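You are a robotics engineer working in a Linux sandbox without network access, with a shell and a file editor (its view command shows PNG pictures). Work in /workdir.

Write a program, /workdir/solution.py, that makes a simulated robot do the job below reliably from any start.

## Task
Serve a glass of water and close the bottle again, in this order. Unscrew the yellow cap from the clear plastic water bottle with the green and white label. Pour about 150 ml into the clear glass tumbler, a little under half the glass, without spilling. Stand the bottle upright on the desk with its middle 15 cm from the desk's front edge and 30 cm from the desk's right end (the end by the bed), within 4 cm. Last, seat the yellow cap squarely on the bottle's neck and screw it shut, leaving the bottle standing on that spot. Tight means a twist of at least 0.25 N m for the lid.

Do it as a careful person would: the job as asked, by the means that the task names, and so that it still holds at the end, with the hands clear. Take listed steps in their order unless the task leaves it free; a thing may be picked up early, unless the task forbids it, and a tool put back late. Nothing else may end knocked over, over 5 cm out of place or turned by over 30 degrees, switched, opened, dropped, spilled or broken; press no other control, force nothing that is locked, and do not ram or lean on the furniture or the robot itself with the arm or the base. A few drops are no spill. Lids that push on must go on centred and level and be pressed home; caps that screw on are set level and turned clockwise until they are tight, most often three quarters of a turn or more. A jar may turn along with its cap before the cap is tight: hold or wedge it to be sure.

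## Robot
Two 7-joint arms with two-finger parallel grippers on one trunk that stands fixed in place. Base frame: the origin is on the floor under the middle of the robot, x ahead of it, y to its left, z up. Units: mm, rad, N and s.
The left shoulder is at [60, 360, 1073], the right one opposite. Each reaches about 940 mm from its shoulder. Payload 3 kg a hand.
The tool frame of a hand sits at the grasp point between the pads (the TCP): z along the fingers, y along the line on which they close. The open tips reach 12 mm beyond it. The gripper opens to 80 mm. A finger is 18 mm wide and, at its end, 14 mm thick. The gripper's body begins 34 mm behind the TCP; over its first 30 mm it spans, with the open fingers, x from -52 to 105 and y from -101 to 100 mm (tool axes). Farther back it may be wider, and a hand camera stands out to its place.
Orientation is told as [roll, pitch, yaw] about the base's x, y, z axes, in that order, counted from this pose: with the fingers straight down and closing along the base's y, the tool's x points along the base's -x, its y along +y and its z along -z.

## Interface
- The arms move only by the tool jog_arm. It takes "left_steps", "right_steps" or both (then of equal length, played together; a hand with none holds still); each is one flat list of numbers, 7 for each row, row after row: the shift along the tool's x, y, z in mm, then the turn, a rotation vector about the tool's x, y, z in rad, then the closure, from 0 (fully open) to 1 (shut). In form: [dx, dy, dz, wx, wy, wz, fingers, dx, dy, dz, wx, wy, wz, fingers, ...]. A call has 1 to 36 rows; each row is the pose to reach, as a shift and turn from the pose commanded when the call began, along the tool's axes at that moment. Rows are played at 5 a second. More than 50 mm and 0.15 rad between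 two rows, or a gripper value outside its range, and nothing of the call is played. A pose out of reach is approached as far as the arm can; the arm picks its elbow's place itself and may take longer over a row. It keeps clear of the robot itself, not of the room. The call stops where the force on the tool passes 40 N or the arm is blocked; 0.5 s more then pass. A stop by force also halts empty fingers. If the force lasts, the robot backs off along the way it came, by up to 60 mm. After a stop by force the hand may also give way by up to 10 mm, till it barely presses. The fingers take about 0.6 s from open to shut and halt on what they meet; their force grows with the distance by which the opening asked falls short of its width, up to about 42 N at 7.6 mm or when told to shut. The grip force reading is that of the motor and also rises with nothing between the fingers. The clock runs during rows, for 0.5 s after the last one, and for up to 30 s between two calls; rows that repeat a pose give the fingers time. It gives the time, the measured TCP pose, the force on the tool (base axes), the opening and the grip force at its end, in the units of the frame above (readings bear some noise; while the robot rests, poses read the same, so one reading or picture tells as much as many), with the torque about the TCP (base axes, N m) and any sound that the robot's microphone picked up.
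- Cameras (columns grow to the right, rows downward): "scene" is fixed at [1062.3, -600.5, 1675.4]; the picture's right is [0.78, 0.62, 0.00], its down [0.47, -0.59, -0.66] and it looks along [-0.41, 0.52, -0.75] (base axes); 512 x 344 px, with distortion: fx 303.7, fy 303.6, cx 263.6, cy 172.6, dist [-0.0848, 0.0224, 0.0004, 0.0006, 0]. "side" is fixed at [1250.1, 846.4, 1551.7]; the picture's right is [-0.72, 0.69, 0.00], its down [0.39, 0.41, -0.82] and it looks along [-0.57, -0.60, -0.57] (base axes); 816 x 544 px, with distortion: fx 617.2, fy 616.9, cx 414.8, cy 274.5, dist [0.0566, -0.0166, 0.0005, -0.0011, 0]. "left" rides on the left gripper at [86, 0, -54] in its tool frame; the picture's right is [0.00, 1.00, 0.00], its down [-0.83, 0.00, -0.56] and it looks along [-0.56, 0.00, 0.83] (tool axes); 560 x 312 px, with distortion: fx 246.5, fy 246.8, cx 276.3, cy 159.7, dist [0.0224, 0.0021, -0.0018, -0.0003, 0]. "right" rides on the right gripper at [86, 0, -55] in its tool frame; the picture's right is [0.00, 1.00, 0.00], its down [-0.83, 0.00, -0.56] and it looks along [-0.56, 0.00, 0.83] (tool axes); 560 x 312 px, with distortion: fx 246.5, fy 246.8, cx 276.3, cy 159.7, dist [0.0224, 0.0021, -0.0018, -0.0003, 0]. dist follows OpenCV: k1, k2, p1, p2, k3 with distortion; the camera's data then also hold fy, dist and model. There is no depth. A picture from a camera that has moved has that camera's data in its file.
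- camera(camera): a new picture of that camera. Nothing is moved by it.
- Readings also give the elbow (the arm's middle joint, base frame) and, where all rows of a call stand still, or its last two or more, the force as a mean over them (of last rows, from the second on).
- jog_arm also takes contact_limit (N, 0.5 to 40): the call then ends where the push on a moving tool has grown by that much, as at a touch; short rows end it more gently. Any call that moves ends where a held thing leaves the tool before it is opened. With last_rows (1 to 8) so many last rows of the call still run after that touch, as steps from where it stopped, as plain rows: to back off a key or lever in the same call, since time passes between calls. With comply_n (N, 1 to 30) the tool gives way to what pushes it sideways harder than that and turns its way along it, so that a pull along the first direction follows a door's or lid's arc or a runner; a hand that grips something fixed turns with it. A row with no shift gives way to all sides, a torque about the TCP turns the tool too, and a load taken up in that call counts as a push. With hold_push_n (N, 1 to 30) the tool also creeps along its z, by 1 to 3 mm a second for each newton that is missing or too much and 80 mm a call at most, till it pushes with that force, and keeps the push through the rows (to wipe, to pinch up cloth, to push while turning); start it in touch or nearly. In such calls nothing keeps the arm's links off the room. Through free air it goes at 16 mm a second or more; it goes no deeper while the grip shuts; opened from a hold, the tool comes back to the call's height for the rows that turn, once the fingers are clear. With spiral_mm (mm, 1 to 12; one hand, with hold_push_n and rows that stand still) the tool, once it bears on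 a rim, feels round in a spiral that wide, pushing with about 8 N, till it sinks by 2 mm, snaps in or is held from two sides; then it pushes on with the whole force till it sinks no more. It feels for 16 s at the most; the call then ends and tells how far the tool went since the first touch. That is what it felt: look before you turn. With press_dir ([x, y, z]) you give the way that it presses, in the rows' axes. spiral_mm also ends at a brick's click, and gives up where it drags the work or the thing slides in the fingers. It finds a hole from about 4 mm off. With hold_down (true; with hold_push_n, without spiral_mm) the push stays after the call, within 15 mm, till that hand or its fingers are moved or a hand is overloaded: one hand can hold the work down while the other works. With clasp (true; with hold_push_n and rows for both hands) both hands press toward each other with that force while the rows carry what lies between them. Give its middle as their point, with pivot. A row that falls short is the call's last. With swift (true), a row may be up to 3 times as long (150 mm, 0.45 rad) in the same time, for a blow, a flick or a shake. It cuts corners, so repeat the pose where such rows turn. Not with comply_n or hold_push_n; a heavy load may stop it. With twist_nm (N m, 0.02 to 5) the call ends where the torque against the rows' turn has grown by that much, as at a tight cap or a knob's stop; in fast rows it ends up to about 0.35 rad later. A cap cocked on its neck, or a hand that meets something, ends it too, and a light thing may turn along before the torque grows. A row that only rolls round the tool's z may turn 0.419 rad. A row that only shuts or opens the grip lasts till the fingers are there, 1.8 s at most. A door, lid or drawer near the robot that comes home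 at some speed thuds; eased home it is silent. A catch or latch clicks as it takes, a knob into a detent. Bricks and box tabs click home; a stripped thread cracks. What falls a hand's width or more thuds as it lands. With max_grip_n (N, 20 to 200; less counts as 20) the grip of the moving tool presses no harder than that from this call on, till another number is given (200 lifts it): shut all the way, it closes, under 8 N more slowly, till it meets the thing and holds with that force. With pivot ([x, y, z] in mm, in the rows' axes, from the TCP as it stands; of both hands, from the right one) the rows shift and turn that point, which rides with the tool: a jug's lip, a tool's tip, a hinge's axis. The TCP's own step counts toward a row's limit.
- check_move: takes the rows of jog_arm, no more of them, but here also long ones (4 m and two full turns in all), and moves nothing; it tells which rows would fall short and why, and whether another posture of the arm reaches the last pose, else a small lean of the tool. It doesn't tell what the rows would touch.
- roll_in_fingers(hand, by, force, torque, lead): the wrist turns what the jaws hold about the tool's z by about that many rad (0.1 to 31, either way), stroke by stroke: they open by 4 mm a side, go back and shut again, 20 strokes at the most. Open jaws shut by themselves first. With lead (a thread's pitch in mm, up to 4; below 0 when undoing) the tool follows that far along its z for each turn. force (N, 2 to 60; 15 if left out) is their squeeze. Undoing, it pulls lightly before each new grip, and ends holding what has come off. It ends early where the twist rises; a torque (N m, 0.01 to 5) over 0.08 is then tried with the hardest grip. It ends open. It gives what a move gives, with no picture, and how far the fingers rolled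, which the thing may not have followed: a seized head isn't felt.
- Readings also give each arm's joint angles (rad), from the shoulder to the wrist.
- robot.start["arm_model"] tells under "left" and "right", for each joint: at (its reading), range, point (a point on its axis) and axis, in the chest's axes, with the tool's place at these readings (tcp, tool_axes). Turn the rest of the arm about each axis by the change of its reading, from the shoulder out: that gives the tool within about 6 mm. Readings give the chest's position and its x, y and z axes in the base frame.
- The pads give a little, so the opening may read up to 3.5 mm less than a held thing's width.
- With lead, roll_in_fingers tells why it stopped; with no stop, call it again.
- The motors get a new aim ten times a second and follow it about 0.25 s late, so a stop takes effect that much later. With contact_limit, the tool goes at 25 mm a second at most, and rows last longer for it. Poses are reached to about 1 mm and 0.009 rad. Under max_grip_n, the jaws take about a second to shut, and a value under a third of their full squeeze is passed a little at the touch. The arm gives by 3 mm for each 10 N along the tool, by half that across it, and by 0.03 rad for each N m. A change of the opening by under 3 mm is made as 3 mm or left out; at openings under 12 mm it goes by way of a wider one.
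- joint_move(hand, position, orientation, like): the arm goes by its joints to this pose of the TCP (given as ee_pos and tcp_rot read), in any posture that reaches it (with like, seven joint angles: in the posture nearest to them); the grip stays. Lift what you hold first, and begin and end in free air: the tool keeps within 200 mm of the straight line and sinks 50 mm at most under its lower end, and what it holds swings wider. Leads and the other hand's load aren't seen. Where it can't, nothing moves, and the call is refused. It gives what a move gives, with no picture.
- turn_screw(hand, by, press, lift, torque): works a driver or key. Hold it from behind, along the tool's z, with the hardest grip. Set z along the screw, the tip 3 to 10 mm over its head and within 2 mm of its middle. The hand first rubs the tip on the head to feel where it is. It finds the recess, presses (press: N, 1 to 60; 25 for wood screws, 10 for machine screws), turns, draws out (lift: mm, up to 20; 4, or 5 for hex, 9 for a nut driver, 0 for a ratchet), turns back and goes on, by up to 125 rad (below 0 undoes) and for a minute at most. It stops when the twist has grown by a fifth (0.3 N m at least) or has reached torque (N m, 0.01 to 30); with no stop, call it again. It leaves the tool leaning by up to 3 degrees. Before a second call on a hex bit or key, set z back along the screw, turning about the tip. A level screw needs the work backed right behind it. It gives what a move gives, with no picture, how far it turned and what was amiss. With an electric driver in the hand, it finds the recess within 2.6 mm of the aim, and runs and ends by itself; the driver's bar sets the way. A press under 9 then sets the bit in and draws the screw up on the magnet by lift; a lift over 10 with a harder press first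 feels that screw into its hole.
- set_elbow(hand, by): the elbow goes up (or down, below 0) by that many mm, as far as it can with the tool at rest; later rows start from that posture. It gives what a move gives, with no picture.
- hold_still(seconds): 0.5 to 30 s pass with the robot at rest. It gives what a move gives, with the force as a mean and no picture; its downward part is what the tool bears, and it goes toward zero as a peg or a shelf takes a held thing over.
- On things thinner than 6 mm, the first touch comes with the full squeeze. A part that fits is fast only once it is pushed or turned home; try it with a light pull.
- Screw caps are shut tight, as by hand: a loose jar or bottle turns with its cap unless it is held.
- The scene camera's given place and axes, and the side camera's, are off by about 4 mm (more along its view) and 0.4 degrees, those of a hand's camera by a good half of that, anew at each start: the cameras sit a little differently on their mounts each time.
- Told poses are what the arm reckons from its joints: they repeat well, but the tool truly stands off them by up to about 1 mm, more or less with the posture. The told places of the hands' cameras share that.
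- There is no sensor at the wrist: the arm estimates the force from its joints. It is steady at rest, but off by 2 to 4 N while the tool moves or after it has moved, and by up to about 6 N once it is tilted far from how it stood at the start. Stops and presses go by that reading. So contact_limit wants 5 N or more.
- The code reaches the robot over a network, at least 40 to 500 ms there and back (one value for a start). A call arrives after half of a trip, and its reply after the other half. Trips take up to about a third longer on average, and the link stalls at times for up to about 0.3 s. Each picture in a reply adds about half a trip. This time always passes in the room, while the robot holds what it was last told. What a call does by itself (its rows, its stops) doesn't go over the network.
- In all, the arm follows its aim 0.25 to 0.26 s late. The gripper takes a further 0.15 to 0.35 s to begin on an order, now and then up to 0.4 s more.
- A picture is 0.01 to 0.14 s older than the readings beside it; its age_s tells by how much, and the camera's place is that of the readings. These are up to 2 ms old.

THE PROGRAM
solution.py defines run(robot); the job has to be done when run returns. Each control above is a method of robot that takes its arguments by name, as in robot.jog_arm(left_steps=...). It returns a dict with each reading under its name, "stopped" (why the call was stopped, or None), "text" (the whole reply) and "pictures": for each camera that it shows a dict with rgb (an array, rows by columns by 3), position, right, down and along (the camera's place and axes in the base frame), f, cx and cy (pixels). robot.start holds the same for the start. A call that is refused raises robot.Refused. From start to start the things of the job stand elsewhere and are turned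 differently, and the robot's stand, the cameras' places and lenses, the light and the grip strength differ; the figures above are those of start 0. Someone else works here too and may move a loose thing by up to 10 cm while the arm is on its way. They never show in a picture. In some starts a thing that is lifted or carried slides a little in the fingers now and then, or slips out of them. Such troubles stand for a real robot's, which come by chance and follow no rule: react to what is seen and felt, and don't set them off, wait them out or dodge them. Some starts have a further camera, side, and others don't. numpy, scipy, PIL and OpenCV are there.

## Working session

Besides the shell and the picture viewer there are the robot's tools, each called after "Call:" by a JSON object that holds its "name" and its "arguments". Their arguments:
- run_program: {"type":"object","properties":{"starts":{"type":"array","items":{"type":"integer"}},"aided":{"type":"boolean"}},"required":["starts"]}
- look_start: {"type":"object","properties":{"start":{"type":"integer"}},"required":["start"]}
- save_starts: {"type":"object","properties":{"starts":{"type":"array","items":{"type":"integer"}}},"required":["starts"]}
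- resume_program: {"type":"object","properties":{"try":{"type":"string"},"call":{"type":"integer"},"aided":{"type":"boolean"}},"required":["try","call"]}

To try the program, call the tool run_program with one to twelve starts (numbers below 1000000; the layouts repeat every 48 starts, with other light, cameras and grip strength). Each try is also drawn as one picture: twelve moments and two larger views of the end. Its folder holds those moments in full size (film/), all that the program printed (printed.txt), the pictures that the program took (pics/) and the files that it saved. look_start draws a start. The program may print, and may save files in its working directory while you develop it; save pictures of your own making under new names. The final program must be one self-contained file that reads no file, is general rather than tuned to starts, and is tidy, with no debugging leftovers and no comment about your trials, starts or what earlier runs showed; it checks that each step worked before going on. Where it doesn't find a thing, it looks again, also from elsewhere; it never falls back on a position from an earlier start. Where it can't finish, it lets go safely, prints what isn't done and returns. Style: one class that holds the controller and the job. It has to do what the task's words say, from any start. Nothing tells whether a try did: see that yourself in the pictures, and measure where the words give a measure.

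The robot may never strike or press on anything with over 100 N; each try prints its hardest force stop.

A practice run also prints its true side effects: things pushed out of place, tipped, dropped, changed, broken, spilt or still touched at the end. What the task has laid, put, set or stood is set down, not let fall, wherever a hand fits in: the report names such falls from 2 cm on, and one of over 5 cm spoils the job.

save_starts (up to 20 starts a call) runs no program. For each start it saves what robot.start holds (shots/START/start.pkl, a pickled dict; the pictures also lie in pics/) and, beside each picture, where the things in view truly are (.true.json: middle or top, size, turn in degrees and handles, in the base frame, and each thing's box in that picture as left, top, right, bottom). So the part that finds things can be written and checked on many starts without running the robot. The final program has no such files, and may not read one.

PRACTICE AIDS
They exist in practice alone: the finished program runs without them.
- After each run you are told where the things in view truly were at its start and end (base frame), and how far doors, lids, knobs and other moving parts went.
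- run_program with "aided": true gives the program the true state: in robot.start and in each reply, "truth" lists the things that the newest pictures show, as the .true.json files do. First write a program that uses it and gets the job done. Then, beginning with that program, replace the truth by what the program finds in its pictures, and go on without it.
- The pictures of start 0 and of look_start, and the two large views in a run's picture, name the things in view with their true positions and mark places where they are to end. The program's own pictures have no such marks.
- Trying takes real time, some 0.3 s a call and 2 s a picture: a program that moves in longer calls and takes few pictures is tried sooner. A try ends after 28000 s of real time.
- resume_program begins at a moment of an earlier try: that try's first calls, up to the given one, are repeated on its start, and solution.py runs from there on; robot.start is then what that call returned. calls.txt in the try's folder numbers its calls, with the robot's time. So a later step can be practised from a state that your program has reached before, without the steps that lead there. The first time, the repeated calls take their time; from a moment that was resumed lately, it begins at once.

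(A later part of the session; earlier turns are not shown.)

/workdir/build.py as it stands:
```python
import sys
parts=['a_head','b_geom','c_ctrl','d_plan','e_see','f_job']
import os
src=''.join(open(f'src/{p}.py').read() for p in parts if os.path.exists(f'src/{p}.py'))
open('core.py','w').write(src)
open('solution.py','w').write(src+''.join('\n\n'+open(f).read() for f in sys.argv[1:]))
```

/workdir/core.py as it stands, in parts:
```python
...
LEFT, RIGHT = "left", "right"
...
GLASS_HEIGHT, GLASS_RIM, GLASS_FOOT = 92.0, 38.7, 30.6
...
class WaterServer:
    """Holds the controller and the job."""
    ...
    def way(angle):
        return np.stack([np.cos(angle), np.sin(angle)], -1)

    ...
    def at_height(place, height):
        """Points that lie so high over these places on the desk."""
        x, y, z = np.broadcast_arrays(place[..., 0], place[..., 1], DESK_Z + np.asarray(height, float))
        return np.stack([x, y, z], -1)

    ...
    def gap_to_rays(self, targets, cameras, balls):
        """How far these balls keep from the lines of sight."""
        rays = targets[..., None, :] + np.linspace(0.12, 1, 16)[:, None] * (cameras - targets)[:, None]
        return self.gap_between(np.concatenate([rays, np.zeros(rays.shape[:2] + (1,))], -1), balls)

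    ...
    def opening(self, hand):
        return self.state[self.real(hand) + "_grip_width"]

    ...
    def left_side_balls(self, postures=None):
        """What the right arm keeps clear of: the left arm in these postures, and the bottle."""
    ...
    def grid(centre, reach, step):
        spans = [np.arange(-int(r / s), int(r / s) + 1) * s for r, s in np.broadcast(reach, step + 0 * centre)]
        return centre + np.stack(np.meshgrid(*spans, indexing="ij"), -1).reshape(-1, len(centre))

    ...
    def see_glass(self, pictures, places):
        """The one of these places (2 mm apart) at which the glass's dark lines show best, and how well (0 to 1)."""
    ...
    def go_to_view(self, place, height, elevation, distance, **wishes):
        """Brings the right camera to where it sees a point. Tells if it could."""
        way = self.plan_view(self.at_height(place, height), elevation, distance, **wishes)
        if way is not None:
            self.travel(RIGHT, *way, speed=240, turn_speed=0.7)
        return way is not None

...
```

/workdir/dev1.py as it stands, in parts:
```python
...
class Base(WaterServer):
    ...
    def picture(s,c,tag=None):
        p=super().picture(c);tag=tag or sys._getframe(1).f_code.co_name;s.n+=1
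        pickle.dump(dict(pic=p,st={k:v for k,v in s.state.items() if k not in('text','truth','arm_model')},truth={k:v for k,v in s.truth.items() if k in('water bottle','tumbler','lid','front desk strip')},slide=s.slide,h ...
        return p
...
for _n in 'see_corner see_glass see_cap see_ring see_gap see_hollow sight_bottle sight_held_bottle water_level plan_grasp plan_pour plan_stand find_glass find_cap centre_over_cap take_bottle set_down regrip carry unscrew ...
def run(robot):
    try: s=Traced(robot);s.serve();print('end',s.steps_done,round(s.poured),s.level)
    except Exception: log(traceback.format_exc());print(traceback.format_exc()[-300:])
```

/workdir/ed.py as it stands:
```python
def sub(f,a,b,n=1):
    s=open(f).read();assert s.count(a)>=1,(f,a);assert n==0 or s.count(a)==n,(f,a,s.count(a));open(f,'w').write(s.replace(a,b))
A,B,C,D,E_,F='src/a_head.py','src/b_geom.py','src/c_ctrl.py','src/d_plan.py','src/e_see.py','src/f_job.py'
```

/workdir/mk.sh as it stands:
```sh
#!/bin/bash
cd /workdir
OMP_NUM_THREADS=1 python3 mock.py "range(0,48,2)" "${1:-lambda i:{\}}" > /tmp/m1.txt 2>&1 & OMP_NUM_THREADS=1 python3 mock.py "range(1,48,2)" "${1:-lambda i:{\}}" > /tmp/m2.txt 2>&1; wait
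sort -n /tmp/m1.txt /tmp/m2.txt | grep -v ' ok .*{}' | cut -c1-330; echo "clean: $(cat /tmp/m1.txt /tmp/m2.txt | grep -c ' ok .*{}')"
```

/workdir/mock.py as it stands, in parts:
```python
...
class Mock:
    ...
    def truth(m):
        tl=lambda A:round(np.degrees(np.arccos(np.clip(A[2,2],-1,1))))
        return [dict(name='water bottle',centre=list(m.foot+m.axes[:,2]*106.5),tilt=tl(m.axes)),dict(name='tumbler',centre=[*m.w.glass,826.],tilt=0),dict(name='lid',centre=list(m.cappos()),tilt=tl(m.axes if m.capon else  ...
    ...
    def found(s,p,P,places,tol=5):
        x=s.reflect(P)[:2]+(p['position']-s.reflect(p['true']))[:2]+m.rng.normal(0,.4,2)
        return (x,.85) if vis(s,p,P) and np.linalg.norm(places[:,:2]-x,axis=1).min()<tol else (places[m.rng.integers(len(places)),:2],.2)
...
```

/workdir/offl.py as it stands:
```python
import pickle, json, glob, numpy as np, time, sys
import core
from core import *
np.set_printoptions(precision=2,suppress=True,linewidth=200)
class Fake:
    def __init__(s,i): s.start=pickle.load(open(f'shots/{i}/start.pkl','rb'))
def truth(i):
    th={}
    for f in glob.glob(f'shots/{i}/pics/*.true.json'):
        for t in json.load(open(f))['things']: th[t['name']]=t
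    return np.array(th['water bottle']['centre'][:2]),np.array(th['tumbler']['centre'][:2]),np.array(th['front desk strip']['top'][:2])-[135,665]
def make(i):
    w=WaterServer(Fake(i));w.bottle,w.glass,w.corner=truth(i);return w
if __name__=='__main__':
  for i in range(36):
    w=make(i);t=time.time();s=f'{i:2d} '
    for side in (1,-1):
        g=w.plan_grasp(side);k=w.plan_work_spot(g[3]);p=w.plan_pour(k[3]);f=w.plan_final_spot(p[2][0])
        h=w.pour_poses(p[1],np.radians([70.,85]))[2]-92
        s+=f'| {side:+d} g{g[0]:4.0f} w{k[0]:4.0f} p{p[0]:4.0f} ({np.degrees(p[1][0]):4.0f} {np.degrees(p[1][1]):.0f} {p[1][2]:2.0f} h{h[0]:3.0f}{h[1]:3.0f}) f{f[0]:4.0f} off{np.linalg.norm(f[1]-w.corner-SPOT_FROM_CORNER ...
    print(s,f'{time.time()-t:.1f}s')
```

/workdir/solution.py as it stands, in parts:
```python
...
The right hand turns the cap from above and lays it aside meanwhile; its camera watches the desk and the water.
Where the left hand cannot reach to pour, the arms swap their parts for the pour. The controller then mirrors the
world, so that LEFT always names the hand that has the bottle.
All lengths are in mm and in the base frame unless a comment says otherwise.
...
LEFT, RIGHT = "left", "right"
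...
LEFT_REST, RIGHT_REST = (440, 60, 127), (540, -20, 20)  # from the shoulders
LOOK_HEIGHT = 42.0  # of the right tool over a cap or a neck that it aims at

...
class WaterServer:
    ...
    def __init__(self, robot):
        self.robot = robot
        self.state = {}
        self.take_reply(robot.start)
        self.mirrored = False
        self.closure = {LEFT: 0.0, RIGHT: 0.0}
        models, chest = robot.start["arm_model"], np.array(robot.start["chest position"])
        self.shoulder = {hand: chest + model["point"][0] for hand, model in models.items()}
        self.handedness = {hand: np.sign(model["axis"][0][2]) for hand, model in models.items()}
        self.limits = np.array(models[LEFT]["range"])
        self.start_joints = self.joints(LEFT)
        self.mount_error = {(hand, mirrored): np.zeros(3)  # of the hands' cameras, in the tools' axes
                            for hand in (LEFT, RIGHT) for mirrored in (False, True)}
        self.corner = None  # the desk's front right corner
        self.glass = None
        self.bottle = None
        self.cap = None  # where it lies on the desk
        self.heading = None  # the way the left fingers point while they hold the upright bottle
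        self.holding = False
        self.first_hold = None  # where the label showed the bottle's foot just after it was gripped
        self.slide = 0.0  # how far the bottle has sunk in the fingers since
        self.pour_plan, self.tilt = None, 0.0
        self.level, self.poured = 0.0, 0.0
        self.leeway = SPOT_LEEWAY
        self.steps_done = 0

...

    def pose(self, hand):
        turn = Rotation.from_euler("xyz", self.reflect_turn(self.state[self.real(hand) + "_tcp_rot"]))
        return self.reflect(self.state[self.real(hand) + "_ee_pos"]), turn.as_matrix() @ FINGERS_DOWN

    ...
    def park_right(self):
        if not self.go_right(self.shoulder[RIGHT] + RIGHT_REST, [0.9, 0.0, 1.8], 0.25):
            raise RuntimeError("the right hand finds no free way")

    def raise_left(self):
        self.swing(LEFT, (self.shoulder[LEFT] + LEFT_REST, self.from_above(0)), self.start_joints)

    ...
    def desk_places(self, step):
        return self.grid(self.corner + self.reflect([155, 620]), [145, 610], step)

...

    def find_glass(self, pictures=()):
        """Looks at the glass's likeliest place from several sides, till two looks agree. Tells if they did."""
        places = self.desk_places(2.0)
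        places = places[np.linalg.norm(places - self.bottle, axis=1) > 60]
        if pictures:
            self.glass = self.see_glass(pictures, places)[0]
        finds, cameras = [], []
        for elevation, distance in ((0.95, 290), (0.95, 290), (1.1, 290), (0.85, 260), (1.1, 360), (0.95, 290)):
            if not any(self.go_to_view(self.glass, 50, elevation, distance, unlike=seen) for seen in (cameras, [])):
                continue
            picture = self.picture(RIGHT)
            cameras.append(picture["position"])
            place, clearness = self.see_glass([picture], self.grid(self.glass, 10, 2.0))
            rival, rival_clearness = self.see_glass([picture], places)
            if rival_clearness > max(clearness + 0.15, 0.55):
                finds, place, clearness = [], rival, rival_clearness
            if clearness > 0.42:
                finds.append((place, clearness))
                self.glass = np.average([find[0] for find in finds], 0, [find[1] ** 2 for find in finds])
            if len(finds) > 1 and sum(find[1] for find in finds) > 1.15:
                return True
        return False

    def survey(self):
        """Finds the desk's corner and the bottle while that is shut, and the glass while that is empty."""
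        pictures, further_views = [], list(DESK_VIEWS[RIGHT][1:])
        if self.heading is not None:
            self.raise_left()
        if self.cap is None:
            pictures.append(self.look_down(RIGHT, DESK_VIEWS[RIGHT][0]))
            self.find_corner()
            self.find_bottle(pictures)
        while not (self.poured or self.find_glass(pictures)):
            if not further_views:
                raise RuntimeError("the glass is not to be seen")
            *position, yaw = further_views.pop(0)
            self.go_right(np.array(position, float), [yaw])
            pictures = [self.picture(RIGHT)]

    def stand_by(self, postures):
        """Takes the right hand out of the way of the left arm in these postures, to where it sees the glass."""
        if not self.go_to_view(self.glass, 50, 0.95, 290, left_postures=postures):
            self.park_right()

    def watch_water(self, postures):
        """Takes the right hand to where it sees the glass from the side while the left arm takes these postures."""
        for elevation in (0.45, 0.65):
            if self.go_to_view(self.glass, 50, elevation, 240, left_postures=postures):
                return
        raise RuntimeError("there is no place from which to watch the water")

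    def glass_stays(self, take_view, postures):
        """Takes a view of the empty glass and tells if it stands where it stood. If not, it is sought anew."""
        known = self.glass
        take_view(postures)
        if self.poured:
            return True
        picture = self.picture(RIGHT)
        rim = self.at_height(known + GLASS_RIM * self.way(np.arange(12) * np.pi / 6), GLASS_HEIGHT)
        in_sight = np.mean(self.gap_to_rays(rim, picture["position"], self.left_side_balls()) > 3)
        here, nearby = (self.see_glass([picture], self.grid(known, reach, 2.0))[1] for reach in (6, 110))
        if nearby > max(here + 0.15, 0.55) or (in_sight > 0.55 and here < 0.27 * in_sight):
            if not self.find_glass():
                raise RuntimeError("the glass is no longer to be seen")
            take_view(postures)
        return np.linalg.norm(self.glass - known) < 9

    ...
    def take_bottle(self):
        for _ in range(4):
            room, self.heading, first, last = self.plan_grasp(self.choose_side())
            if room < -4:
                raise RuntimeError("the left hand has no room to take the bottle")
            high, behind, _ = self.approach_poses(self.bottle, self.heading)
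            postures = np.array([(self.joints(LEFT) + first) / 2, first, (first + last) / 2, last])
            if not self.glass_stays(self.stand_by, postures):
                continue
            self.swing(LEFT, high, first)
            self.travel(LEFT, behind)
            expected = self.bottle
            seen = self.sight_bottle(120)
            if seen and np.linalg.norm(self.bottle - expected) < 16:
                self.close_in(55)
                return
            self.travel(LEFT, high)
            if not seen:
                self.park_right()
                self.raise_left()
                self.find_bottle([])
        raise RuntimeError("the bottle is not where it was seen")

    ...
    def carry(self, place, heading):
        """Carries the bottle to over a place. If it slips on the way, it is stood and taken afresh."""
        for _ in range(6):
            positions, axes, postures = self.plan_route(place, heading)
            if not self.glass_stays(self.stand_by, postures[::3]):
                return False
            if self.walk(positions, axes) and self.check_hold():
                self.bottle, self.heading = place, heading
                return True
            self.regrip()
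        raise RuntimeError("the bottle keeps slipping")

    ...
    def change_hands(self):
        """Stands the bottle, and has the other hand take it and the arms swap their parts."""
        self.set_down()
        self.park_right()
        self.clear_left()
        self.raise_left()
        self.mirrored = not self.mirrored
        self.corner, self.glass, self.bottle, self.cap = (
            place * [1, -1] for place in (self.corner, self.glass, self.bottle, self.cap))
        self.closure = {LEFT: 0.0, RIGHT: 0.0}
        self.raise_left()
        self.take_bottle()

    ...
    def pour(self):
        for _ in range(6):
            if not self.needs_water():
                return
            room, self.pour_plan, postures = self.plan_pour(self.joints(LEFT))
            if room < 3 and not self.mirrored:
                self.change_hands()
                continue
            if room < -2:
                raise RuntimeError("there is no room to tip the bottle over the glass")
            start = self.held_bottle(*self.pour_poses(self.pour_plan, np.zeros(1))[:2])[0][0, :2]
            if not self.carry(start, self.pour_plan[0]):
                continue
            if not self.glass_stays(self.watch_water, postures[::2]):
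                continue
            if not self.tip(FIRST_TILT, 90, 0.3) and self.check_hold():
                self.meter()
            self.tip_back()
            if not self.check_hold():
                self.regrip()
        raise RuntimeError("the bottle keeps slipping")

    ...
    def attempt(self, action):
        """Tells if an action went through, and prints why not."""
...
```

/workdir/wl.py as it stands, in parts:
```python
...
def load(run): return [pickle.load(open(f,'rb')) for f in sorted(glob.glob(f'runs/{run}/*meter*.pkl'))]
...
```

View /tmp/v.png

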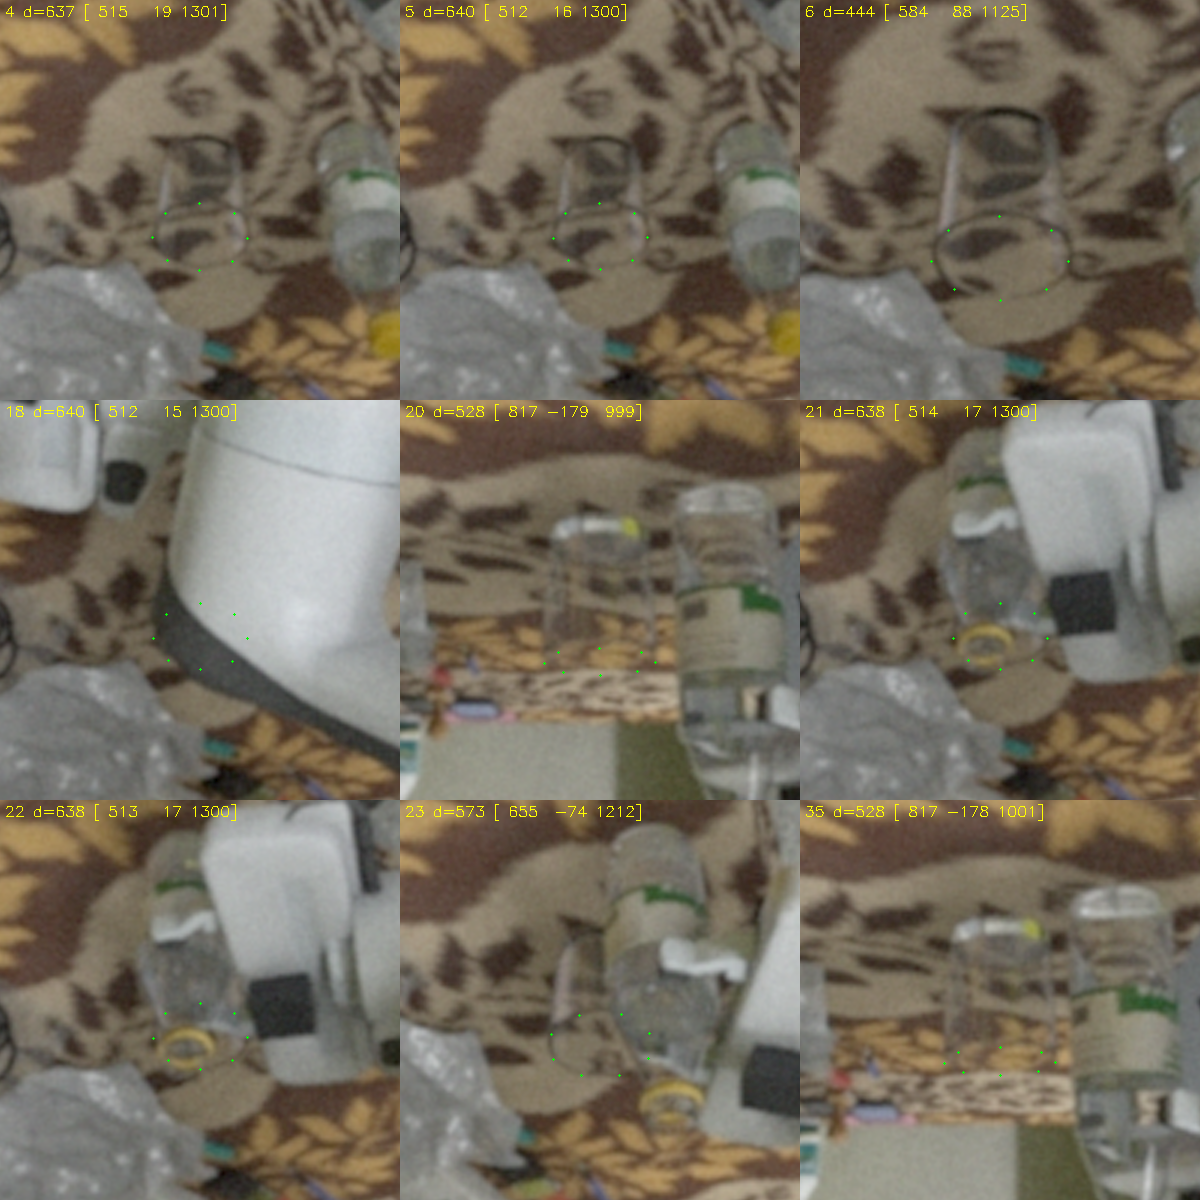

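```bash
cd /workdir && cat > gs.py <<'EOF'
import pickle,glob,numpy as np,re
from core import *
class R: pass
S=WaterServer.__new__(WaterServer)
st=pickle.load(open('shots/0/start.pkl','rb'))
r=R();r.start=st;S=WaterServer(r)
rows=[]
for f in sorted(glob.glob('runs/0[12]*/*glass_stays*.pkl')):
    if f<'runs/019': continue
    D=pickle.load(open(f,'rb'));p=D['pic'];o=D['own']
    if 'tumbler' not in D['truth']: continue
    S.state=D['st'];S.mirrored=o.get('mirrored',False);S.bottle=o['bottle'];S.glass=known=o['glass'];S.corner=o['corner'];S.slide=D['slide']
    S.holding=S.opening(LEFT)<70
    rim = S.at_height(known + GLASS_RIM * S.way(np.arange(12) * np.pi / 6), GLASS_HEIGHT)
    ins = np.mean(S.gap_to_rays(rim, p["position"], S.left_side_balls()) > 3)
    here,near=(S.see_glass([p], S.grid(known, reach, 2.0))[1] for reach in (6, 110))
    # score at an empty place
    v=p['position']-S.at_height(known,GLASS_HEIGHT);d=np.linalg.norm(v)
    empt=[S.see_glass([p], S.grid(known+np.array(e), 6, 2.0))[1] for e in ([0,60],[0,-60],[-45,30])]
    rows.append((f[5:30],d,np.arcsin(v[2]/d),ins,here,near,np.mean(empt),known[1]))
pickle.dump(rows,open('/tmp/gs.pkl','wb'))
EOF
time python3 gs.py && python3 - <<'EOF'
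import pickle,numpy as np
rows=pickle.load(open('/tmp/gs.pkl','rb'));print(len(rows))
for r in sorted(rows,key=lambda r:r[4]/max(r[3],.01)):
    if r[3]>0.55 and r[4]/r[3]<0.5: print(r[0],' '.join(f'{x:7.2f}' for x in r[1:]))
a=np.array([r[1:] for r in rows]);print('empty',np.percentile(a[:,5],[50,90,100]))
print('rival max',np.sort(a[a[:,4]>a[:,3]+0.1,4])[-8:])
import json,glob
G=[]
for i in range(48):
    for f in glob.glob(f'/workdir/shots/{i}/**/*.true.json',recursive=True):
        T=json.load(open(f));T=T if isinstance(T,list) else T.get('things',T)
        g=[t for t in T if t['name']=='tumbler']
        if g: G.append((g[0]['centre'][1],g[0]['centre'][0],i));break
print([(i,x,y) for y,x,i in sorted(G)[-14:]])
EOF
```

```text
165
024_start92/020_glass_sta  515.27    0.25    1.00    0.02    0.44    0.16  319.98
024_start92/035_glass_sta  515.80    0.25    1.00    0.17    0.39    0.17  321.04
020_start24/019_glass_sta  229.09    0.15    1.00    0.24    0.35    0.21  -84.19
021_start29/019_glass_sta  224.94    0.28    1.00    0.27    0.38    0.17  131.60
021_start32/024_glass_sta  224.01    0.28    1.00    0.27    0.38    0.18  112.23
024_start56/019_glass_sta  293.10    0.34    1.00    0.30    0.36    0.13  -12.73
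019_start9/019_glass_stay  292.56    0.34    1.00    0.30    0.36    0.21   61.27
021_start30/017_glass_sta  342.86    0.89    0.67    0.20    0.24    0.13   70.26
019_start7/020_glass_stay  298.87    0.21    1.00    0.30    0.34    0.13  246.05
020_start19/017_glass_sta  221.88    0.30    1.00    0.31    0.36    0.19   29.52
019_start12/019_glass_sta  297.84    0.32    1.00    0.31    0.33    0.10  -27.40
021_start34/023_glass_sta  221.85    0.29    1.00    0.31    0.32    0.13 -116.45
021_start33/019_glass_sta  299.35    0.21    1.00    0.32    0.39    0.21  -46.59
021_start27/029_glass_sta  230.27    0.16    1.00    0.33    0.41    0.21  108.03
024_start93/019_glass_sta  227.53    0.27    1.00    0.36    0.46    0.22   34.84
021_start28/019_glass_sta  295.42    0.33    1.00    0.40    0.47    0.21 -113.21
021_start51/024_glass_sta  223.99    0.29    1.00    0.40    0.40    0.24  -61.91
024_start92/033_glass_sta  606.87    0.78    0.67    0.27    0.32    0.07  321.04
021_start50/019_glass_sta  225.49    0.28    1.00    0.42    0.42    0.27   20.15
020_start14/019_glass_sta  295.46    0.33    0.67    0.28    0.34    0.10    9.25
020_start17/019_glass_sta  297.79    0.32    1.00    0.43    0.43    0.16  -32.58
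020_start25/025_glass_sta  221.52    0.30    1.00    0.43    0.43    0.25  -21.23
020_start14/017_glass_sta  607.65    0.79    0.83    0.36    0.36    0.18    9.25
020_start18/019_glass_sta  223.30    0.29    1.00    0.44    0.44    0.18  -15.02
021_start35/024_glass_sta  223.68    0.29    1.00    0.44    0.44    0.20  -23.62
020_start22/024_glass_sta  224.44    0.28    1.00    0.44    0.50    0.20    0.23
020_start20/019_glass_sta  224.63    0.28    1.00    0.45    0.45    0.17  -86.54
024_start94/022_glass_sta  607.36    0.78    1.00    0.46    0.46    0.16  183.41
021_start48/019_glass_sta  222.59    0.29    1.00    0.46    0.46    0.29 -245.90
019_start6/027_glass_stay  336.44    1.11    0.58    0.27    0.27    0.13    6.60
019_start6/029_glass_stay  294.14    0.33    1.00    0.48    0.48    0.11    6.60
019_start5/025_glass_stay  230.40    0.15    1.00    0.49    0.49    0.13  -19.01
019_start4/020_glass_stay  294.95    0.33    0.75    0.37    0.37    0.22    4.56
021_start49/019_glass_sta  298.06    0.20    0.67    0.33    0.38    0.20 -119.03
empty [0.15423806 0.20369413 0.28522876]
rival max [0.27063063 0.32318997 0.34673354 0.37762767 0.38207197 0.3907575
 0.44293699 0.46392396]
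[(16, 697.0, 78.0), (42, 687.0, 91.0), (27, 765.0, 109.0), (32, 715.0, 112.0), (36, 703.0, 118.0), (29, 778.0, 132.0), (47, 681.0, 165.0), (21, 858.0, 205.0), (39, 644.0, 231.0), (40, 682.0, 235.0), (7, 665.0, 246.0), (15, 890.0, 247.0), (37, 697.0, 284.0), (44, 820.0, 321.0)]
real	0m40.095s
user	0m37.768s
sys	0m2.481s
```

```bash
cd /workdir && python3 - <<'EOF'
import pickle,numpy as np
rows=pickle.load(open('/tmp/gs.pkl','rb'))
a=np.array([r[1:] for r in rows]);s=a[a[:,1]>0.5]
for lo,hi in ((0,0.3),(0.3,0.55),(0.55,0.7),(0.7,0.9),(0.9,1.1)):
    b=s[(s[:,2]>=lo)&(s[:,2]<hi)]
    if len(b): print(lo,hi,len(b),np.round(np.sort(b[:,3])[:6],2),'empty',np.round(np.percentile(b[:,5],[50,90,100]),2))
EOF
cat > _e7.py <<'EOF'
from ed import *
sub(F, '''    def find_glass(self, pictures=()):
        """Looks at the glass's likeliest place from several sides, till two looks agree. Tells if they did."""
        places = self.desk_places(2.0)
        places = places[np.linalg.norm(places - self.bottle, axis=1) > 60]
        if pictures:
            self.glass = self.see_glass(pictures, places)[0]
        finds, cameras = [], []
''', '''    def glass_places(self):
        places = self.desk_places(2.0)
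        return places[np.linalg.norm(places - self.bottle, axis=1) > 60]

    def find_glass(self):
        """Looks at the glass's likeliest place from several sides, till two looks agree. Tells if they did."""
        finds, cameras = [], []
''')
sub(F, '''self.see_glass([picture], places)
''', '''self.see_glass([picture], self.glass_places())
''')
sub(F, '''    def survey(self):
''', '''    def seek_glass(self, pictures):
        """Goes by these pictures to look for the glass with the hand that is nearer to it. Tells if it was found."""
        if pictures:
            self.glass = self.see_glass(pictures, self.glass_places())[0]
        if self.glass[1] < FAR_LEFT:
            return self.find_glass()
        self.park_right()
        self.swap_parts()
        try:
            return self.find_glass()
        finally:
            self.attempt(self.park_right)
            self.swap_parts()
            self.raise_left()

    def survey(self):
''')
sub(F, "while not (self.poured or self.find_glass(pictures)):", "while not (self.poured or self.seek_glass(pictures)):")
sub(F, '''    def glass_stays(self, take_view, postures):
        """Takes a view of the empty glass and tells if it stands where it stood. If not, it is sought anew."""
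        known = self.glass
        take_view(postures)
''', '''    def glass_stays(self, postures):
        """Stands by and tells if the empty glass is where it was. If it does not show there, it is sought anew."""
        known = self.glass
        self.stand_by(postures)
''')
sub(F, '''        if nearby > max(here + 0.15, 0.55) or (in_sight > 0.55 and here < 0.27 * in_sight):
            if not self.find_glass():
                raise RuntimeError("the glass is no longer to be seen")
            take_view(postures)
''', '''        if nearby > max(here + 0.15, 0.55) or (in_sight > 0.55 and here < self.glass_clearness * in_sight):
            self.glass_clearness = min(self.glass_clearness, 0.5 * here)  # if it is found again, it is just faint
            if not self.find_glass():
                raise RuntimeError("the glass is no longer to be seen")
            self.stand_by(postures)
''')
sub(F, "self.glass_stays(self.stand_by, postures)", "self.glass_stays(postures)")
sub(F, "self.glass_stays(self.stand_by, postures[::3])", "self.glass_stays(postures[::3])")
sub(F, '''            if not self.carry(start, self.pour_plan[0]):
                continue
            if not self.glass_stays(self.watch_water, postures[::2]):
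                continue
''', '''            if not (self.carry(start, self.pour_plan[0]) and self.glass_stays(postures[0])):
                continue
            self.watch_water(postures[::2])
''')
sub(F, '''        self.mirrored = not self.mirrored
        self.corner, self.glass, self.bottle, self.cap = (
            place * [1, -1] for place in (self.corner, self.glass, self.bottle, self.cap))
        self.closure = {LEFT: 0.0, RIGHT: 0.0}
        self.raise_left()
''', '''        self.swap_parts()
        self.raise_left()
''')
sub(C, '''    def pose(self, hand):
''', '''    def swap_parts(self):
        """Has the arms, both with empty hands, swap their parts."""
        self.mirrored = not self.mirrored
        self.corner, self.glass, self.bottle, self.cap = (
            None if place is None else place * [1, -1] for place in (self.corner, self.glass, self.bottle, self.cap))
        self.closure = {LEFT: 0.0, RIGHT: 0.0}

    def pose(self, hand):
''')
sub(A, '''        self.glass = None
''', '''        self.glass = None
        self.glass_clearness = 0.27  # the least that is expected of it in a picture
''')
sub(A, '''LOOK_HEIGHT = 42.0''', '''FAR_LEFT = 150.0  # from this y on, the left hand has the better view of the glass
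LOOK_HEIGHT = 42.0''')
sub(A, '''Where the left hand cannot reach to pour, the arms swap their parts for the pour. The controller then mirrors the
world, so that LEFT always names the hand that has the bottle.''', '''Where a hand cannot reach to pour, or to see the glass well, the arms swap their parts meanwhile. The controller then
mirrors the world, so that LEFT always names the hand that has the bottle, and RIGHT the one that watches.''')
EOF
python3 _e7.py && python3 build.py && awk 'length>120' solution.py | wc -l; grep -n "glass" mock.py | head -30
```

```text
0 0.3 1 [0.1] empty [0.09 0.09 0.09]
0.3 0.55 4 [0.19 0.27 0.3  0.54] empty [0.15 0.16 0.17]
0.55 0.7 10 [0.2  0.27 0.27 0.39 0.4  0.41] empty [0.11 0.13 0.14]
0.7 0.9 4 [0.36 0.47 0.5  0.55] empty [0.15 0.18 0.18]
0.9 1.1 108 [0.46 0.48 0.5  0.51 0.54 0.55] empty [0.16 0.2  0.21]
0
17:        m.rng=np.random.default_rng(i+int(os.environ.get('SEED',0)));m.limp=False;m.bottle,w.glass,w.corner=truth(i) if i<48 else synth(i);m.bottle=m.bottle.astype(float)
28:        return [dict(name='water bottle',centre=list(m.foot+m.axes[:,2]*106.5),tilt=tl(m.axes)),dict(name='tumbler',centre=[*m.w.glass,826.],tilt=0),dict(name='lid',centre=list(m.cappos()),tilt=tl(m.axes if m.capon else m.capaxes)),dict(name='front desk strip',top=[*(m.w.corner+[135,665]),780])]
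43:        if h==RIGHT and m.cheld: m.cap=p+A@m.cheld[0];m.capaxes=A@m.cheld[1];m.note('capedge',(m.cap[:2]-w.corner).min());m.note('capglass',np.linalg.norm(m.cap[:2]-w.glass))
45:        m.note(h[0]+'desk',w.gap_to_desk(B));m.note(h[0]+'glass',w.gap_to_glass(B));m.note('arms',w.gap_between(B,O));m.note('bglass',w.gap_to_glass(bb))
90:        if h==m.bh and m.bheld and 'glass' in e:
91:            e['glass'][0]-=1
92:            if e['glass'][0]<0:
93:                d=e.pop('glass')[1];g=m.w.glass+d
94:                if np.linalg.norm(g-m.foot[:2])>150 and 45<g[0]-m.w.corner[0]<240 and np.linalg.norm(g-m.w.corner-SPOT_FROM_CORNER)>100: m.w.glass=g;m.notes.append('glass moved')
127:        def see_glass(s,ps,places):
129:                x=s.reflect(m.w.glass)+(p['position']-s.reflect(p['true']))[:2]+m.rng.normal(0,.4,2);sh=np.mean([vis(s,p,P) for P in m.w.at_height(m.w.glass+38*m.w.way(np.arange(12)*np.pi/6),92)])
158:        lim=dict(capnear=70,ldesk=3,rdesk=-3,lglass=3,rglass=3,arms=9,bglass=5,lbottle=-6,rbottle=-6 if any(k[1] and v.any() for k,v in w.mount_error.items()) else 2,lmiss=-2,rmiss=-2,swingmiss=-2,capedge=20,capglass=40,drop=-4,capdrop=-14,capaim=-4,off=-32,vol=-18,bedge=-20)
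159:        print(i,res,*((m.w.corner,(m.bottle-m.w.corner).round(),(m.w.glass-m.w.corner).round()) if i>47 else ()),f't={m.t:.0f} calls={m.calls} cpu={time.time()-t:.0f} vol={m.vol:.0f} off={-m.worst["off"][0]}',{k:v for k,v in m.worst.items() if v[0]<lim[k]},*m.notes,flush=True)
```

```bash
cd /workdir && ./mk.sh; echo; ./mk.sh "lambda i:dict(glass=[3+i%9,np.array([40,70])*(1 if i%2 else -1)])"; python3 mock.py "[204,262,189]" | cut -c1-400
```

```text
19 ok t=224 calls=134 cpu=3 vol=146 off=2 {'arms': (8, 'jog<unscrew')} 
42 ok t=249 calls=150 cpu=4 vol=144 off=4 {'bedge': (-23, 'jog<walk')} 
clean: 46

0 ok t=345 calls=198 cpu=6 vol=146 off=6 {'rglass': (-21, 'jog<grip')} glass moved 
1 ok t=271 calls=163 cpu=5 vol=146 off=3 {'bedge': (-25, 'jog<walk')} glass moved 
2 ok t=252 calls=153 cpu=5 vol=145 off=4 {'rglass': (0, 'jog<carry_cap')} glass moved 
4 FAIL t=336 calls=177 cpu=9 vol=0 off=138 {'bglass': (-40, 'jog<walk'), 'lglass': (-21, 'jog<walk'), 'off': (-138, ''), 'vol': (-150, '')} glass moved Trouble: the glass is no longer to be seen. Trouble: the glass is not to be seen. Trouble: the glass is not to be seen. Not done: pouring the water, standing the bottle on its sp
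10 ok t=263 calls=154 cpu=5 vol=147 off=14 {'rglass': (-3, 'jog<carry_cap'), 'lglass': (-3, 'jog<clear_left'), 'capglass': (7, 'jog<carry_cap')} glass moved 
18 ok t=307 calls=173 cpu=6 vol=144 off=6 {'rglass': (-10, 'jog<carry_cap'), 'capglass': (37, 'jog<carry_cap')} glass moved Trouble: there is no room to stand the bottle. 
19 ok t=244 calls=149 cpu=4 vol=144 off=2 {'arms': (8, 'jog<unscrew')} glass moved 
23 ok t=269 calls=165 cpu=5 vol=146 off=4 {'lglass': (-26, 'jog<walk')} glass moved 
31 ok t=275 calls=169 cpu=5 vol=146 off=3 {'bglass': (-7, 'jog<walk'), 'lglass': (-22, 'jog<walk')} glass moved 
32 FAIL t=330 calls=167 cpu=9 vol=0 off=167 {'bglass': (-21, 'jog<walk'), 'off': (-167, ''), 'vol': (-150, '')} glass moved Trouble: the glass is no longer to be seen. Trouble: the glass is not to be seen. Trouble: the glass is not to be seen. Not done: pouring the water, standing the bottle on its spot, screwing the cap shut. 
40 ok t=344 calls=192 cpu=6 vol=143 off=6 {'bglass': (-33, 'jog<walk')} glass moved Trouble: the glass is no longer to be seen. 
42 ok t=249 calls=150 cpu=4 vol=144 off=4 {'bedge': (-23, 'jog<walk')} 
47 ok t=265 calls=157 cpu=3 vol=145 off=2 {'bglass': (4, 'jog<walk'), 'lglass': (-39, 'jog<walk')} glass moved 
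clean: 35
204 FAIL [ 670. -480.] [200. 826.] [ 82. 157.] t=257 calls=127 cpu=5 vol=0 off=215 {'off': (-215, ''), 'vol': (-150, '')} Trouble: there is no room to tip the bottle over the glass. Trouble: there is no room to tip the bottle over the glass. Trouble: there is no room to tip the bottle over the glass. Not done: pouring the water, standing the bottle on its spot, screwing the cap shut. 
262 ok [ 670. -430.] [152. 959.] [213. 748.] t=285 calls=170 cpu=3 vol=152 off=20 {} 
189 FAIL [ 670. -530.] [ 67. 548.] [ 87. 421.] t=231 calls=135 cpu=4 vol=138 off=112 {'capglass': (28, 'jog<carry_cap'), 'off': (-112, '')} Trouble: there is no room to stand the bottle. Trouble: there is no room to stand the bottle. Trouble: there is no room to stand the bottle. Not done: standing the bottle on its spot, screwing the cap shut. 
```

```bash
cd /workdir && sed -n 100,160p mock.py | cut -c1-260
```

```text
        m.cmd[hand]=m.pose(hand);m.flow(5);return m.reply(None)
    def roll_in_fingers(m,hand,by,force=15,torque=None,lead=None):
        p,A=m.pose(hand);m.flow(25);m.note('capaim',-np.linalg.norm(p[:2]-m.foot[:2]))
        if by<0:
            m.cap=m.cappos();m.capon=False;m.cheld=(A.T@(m.cap-p),A.T);m.open[hand]=31.;goal=p+[0,0,8];dq=-1.9;why='it has come off its thread and is still held'
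        else: m.cheld=None;m.capon=True;m.open[hand]=48.;goal=p-[0,0,3];dq=.6;why='the twist at the wrist rose to the torque asked for'
        m.q[hand][6]+=dq;m.q[hand]=m.w.follow(hand,m.q[hand],(goal-m.off[hand])[None,None],m.pose(hand)[1][None,None])[0][0,0];m.cmd[hand]=m.pose(hand);m.step(hand)
        return m.reply(why,**{'fingers rolled':by*.5})
    def hold_still(m,seconds): m.flow(seconds+.85);return m.reply(None)
    def camera(m,camera):
        m.flow(.35);p,A=m.pose(camera if camera in m.q else RIGHT)
        pic=dict(rgb=np.zeros((8,8,3),np.uint8),position=p+A@[86,0,-55],right=A@[0,1,0],down=A@[-.83,0,-.56],along=A@[-.56,0,.83],f=246.5,cx=276.,cy=160.)
        pic['A']=A;pic['hand']=camera;pic['true']=pic['position'].copy();pic['position']=pic['position']+A@m.bias[camera];return dict(m.reply(None),pictures={camera:pic})

def seeing(m,cls):
    def vis(s,p,P):
        u,v=s.project(p,s.reflect(P))
        if not(8<u<552 and 8<v<304 and (s.reflect(P)-p['position'])@p['along']>20): return False
        if p['hand']==s.real(RIGHT):
            ray=P+np.linspace(0,1,40)[:,None]*(p['true']-P);ray=ray[np.linalg.norm(ray-P,axis=1)>45]
            if len(ray) and m.w.gap_between(np.column_stack([ray,np.zeros(len(ray))]),np.vstack([m.w.arm_balls(s.real(LEFT),m.q[s.real(LEFT)]),m.w.placed(BOTTLE_BALLS,m.foot,m.axes)]))<0: return False
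        return True
    def found(s,p,P,places,tol=5):
        x=s.reflect(P)[:2]+(p['position']-s.reflect(p['true']))[:2]+m.rng.normal(0,.4,2)
        return (x,.85) if vis(s,p,P) and np.linalg.norm(places[:,:2]-x,axis=1).min()<tol else (places[m.rng.integers(len(places)),:2],.2)
    class T(cls):
        def see_corner(s,p): return m.w.corner+6+m.rng.normal(0,3,2),.9
        def see_glass(s,ps,places):
            def one(p):
                x=s.reflect(m.w.glass)+(p['position']-s.reflect(p['true']))[:2]+m.rng.normal(0,.4,2);sh=np.mean([vis(s,p,P) for P in m.w.at_height(m.w.glass+38*m.w.way(np.arange(12)*np.pi/6),92)])
                return (x,.75*sh) if sh>.3 and np.linalg.norm(places-x,axis=1).min()<5 else (places[m.rng.integers(len(places))],.2)
            return max(map(one,ps),key=lambda r:r[1])
        def see_cap(s,p,places,bottom,top):
            c=m.cappos();return found(s,p,c,places) if (c[2]>900)==(bottom>100) and not m.cheld else (places[0],.1)
        def see_ring(s,p,g): return found(s,p,m.foot+m.axes[:,2]*201,g[None],20)
        def see_hollow(s,p,pl): return m.capaxes[2,2]<0
        def see_gap(s,p,pl): return 0. if m.capon else min(12,m.cap[2]-989.5) if m.cheld and np.linalg.norm(m.cap[:2]-m.foot[:2])<8 else 12.
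        def sight_held_bottle(s,*a):
            s.picture(LEFT);f,A=s.held_bottle(*s.pose(LEFT));d=(s.reflect(m.foot)-f)@A-[0,0,s.slide]+[6,(s.reflect(m.bias[s.real(LEFT)])-s.mount_error[LEFT,s.mirrored])[1],0];return d,.8 if abs(d[2])<12 else .2
        def see_label(s,p,feet,step,whole):
            x,c=found(s,p,m.foot+[0,0,65],feet);return np.append(x,780),c
        def far_wall(s,*a): return np.zeros((len(LEVELS),1,3))
        def water_level(s,*a): return np.interp(m.vol,[s.volume(h) for h in range(11,90)],range(11,90))+m.rng.normal(0,1) if m.vol>8 else 0.
        def picture(s,c,tag=None): return WaterServer.picture(s,c)
    return T
if __name__=='__main__':
    import io,contextlib
    os.makedirs('/tmp/mock',exist_ok=True)
    ev=eval(sys.argv[2]) if len(sys.argv)>2 else (lambda i:{})
    for i in eval(sys.argv[1]):
        src=open('core.py').read()+open('dev1.py').read().replace("open('log.txt'",f"open('/tmp/mock/log{i}.txt'").replace('class Traced(Base)','class Traced(SEE(Base))')
        m=Mock(i,ev(i));t=time.time();S=dict(SEE=lambda c:seeing(m,c));exec(compile(src,'solution.py','exec'),S)
        w=S['Traced'](m);out=io.StringIO()
        try:
            with contextlib.redirect_stdout(out): w.serve()
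            res='ok' if w.steps_done==4 and m.capon and not m.bheld and 'shows' not in out.getvalue() else 'FAIL';m.notes.append(out.getvalue().replace('\n',' '))
        except Exception as e: res='FAIL '+repr(e)+' @'+'<'.join(f'{f.name}:{f.lineno}' for f in traceback.extract_tb(e.__traceback__)[::-1][:4])
        m.note('off',-np.linalg.norm(m.foot[:2]-m.w.corner-SPOT_FROM_CORNER));m.note('vol',-abs(m.vol-150))
        lim=dict(capnear=70,ldesk=3,rdesk=-3,lglass=3,rglass=3,arms=9,bglass=5,lbottle=-6,rbottle=-6 if any(k[1] and v.any() for k,v in w.mount_error.items()) else 2,lmiss=-2,rmiss=-2,swingmiss=-2,capedge=20,capglass=40,drop=-4,capdrop=-14,capaim=-4,off=-32,vo
        print(i,res,*((m.w.corner,(m.bottle-m.w.corner).round(),(m.w.glass-m.w.corner).round()) if i>47 else ()),f't={m.t:.0f} calls={m.calls} cpu={time.time()-t:.0f} vol={m.vol:.0f} off={-m.worst["off"][0]}',{k:v for k,v in m.worst.items() if v[0]<lim[k]},*m.
```

```bash
cd /workdir && grep -nE "put_cap_down|plan_pour|change_hands|carry t" /tmp/mock/log204.txt | cut -c1-140 | head -20; python3 - <<'EOF'
import json,glob,numpy as np
import sys;sys.argv=['x']
exec(open('/workdir/mock.py').read().split('class Mock')[0])
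G=[]
for i in range(48):
    b,g,c=truth(i);G.append([*(b[:2]-c),*(g-c),*c,np.linalg.norm(b[:2]-g)])
G=np.array(G);print(G.min(0),G.max(0));print(np.sort(G[:,3])[:8]);print(np.round(G[np.argsort(G[:,3])[:8]]))
EOF
```

```text
14:  #0 plan_pour -> (-2058.90, [-1.4  1.2  0. ], ..) 
17:  #0 plan_pour -> (-2523.15, [-0.7  1.2 14. ], ..) 
28:carry t=31.9 [723.5  12. ] -0.95
45:  put_cap_down t=96.9 [ 753.5 -193. ]
46:  #0 put_cap_down -> True 
49:  #0 plan_pour -> (-3067.21, [-1.7  1.6 14. ], ..) 
50:  change_hands t=105.4
57:      #0 plan_pour -> (-25.75, [-1.1  1.2  0. ], ..) 
59:      #0 plan_pour -> (-33.83, [0.4 1.6 0. ], ..) 
67:  #0 plan_pour -> (-25.75, [-1.1  1.2  0. ], ..) 
84:  #0 plan_pour -> (-24.94, [-1.1  1.2  0. ], ..) 
86:  #0 plan_pour -> (-32.31, [ 0.5  1.6 14. ], ..) 
95:  #0 plan_pour -> (-24.94, [-1.1  1.2  0. ], ..) 
112:  #0 plan_pour -> (-24.63, [-1.1  1.2  0. ], ..) 
114:  #0 plan_pour -> (-31.94, [ 0.5  1.6 14. ], ..) 
123:  #0 plan_pour -> (-24.63, [-1.1  1.2  0. ], ..) 
[  26.    526.     30.    193.    570.   -530.    115.95] [ 240.   1011.    260.    801.    670.   -430.    605.32]
[193. 285. 299. 360. 398. 416. 416. 417.]
[[ 220.  701.   74.  193.  620. -480.  529.]
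 [ 166.  777.  253.  285.  570. -530.  500.]
 [ 155.  544.  249.  299.  670. -480.  262.]
 [ 213.  937.   30.  360.  620. -480.  605.]
 [ 179.  665.  173.  398.  670. -480.  267.]
 [ 151.  999.  131.  416.  620. -530.  583.]
 [ 195.  928.  251.  416.  620. -530.  515.]
 [ 225.  694.  214.  417.  570. -530.  277.]]
```

```bash
cd /workdir && python3 - <<'EOF'
s=open('dev1.py').read()
s=s.replace("print('end',s.steps_done,round(s.poured),s.level)","print('end',s.steps_done,round(s.poured),s.level);close_look(s)")
s=s.replace("def run(robot):","""def close_look(s):
    if s.steps_done<4: return
    s.park_right();s.raise_left()
    if s.glass[1]>60: s.swap_parts();s.raise_left()
    for e in (0.3,0.45,0.65):
        if s.go_to_view(s.glass,50,e,190): s.picture(RIGHT,'final');break
def run(robot):""")
open('dev1.py','w').write(s)
EOF
cat af.py; python3 build.py dev1.py
```

```text
import pickle,glob,numpy as np,sys,cv2
from core import *
class R: pass
r=R();r.start=pickle.load(open('shots/4/start.pkl','rb'));w=WaterServer(r)
rows=[]
for run in sorted(glob.glob(sys.argv[1])):
    M=sorted(glob.glob(f'{run}/*meter*.pkl'));A=sorted(glob.glob(f'{run}/*after*.pkl'))
    if not A: continue
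    D0=pickle.load(open(M[0],'rb'));D=pickle.load(open(A[-1],'rb'));DL=pickle.load(open(M[-1],'rb'))
    w.glass=D0['own']['glass'];p=D['pic']
    walls=[w.far_wall(d['pic'],D0['pic']) for d in (D0,DL,D)]
    u,v=w.project(p,w.at_height(w.glass,50)).astype(int)
    S=3.0
    im=np.pad(p['rgb'],((100,100),(100,100),(0,0)))[v+100-62:v+100+62,u+100-50:u+100+50]
    im=cv2.resize(im,None,fx=S,fy=S,interpolation=cv2.INTER_CUBIC)
    for lev,col in ((55.5,(255,0,0)),):
        rad=np.interp(lev,[WELL_FLOOR,GLASS_HEIGHT],WELL_RADII)
        c=w.arcs(p,w.glass[None],rad,lev,np.arange(0,360,20))[0]
        for q in c: cv2.circle(im,tuple(np.round((q-[u-50,v-62]+.5)*S-.5).astype(int)),1,col,-1)
    cv2.putText(im,run[9:],(3,14),0,.5,(255,0,0),1)
    print(run,'last',DL['own']['level'],'after(vs first)',w.water_level([walls[0],walls[2]],52),'vs last',w.water_level([walls[1],walls[2]],D['own']['level']),round(w.volume(w.water_level([walls[0],walls[2]],52))))
    rows.append(im)
n=4;rows+=[0*rows[0]]*(-len(rows)%n)
cv2.imwrite('/tmp/af.png',np.vstack([np.hstack(rows[i:i+n]) for i in range(0,len(rows),n)])[...,::-1])
```

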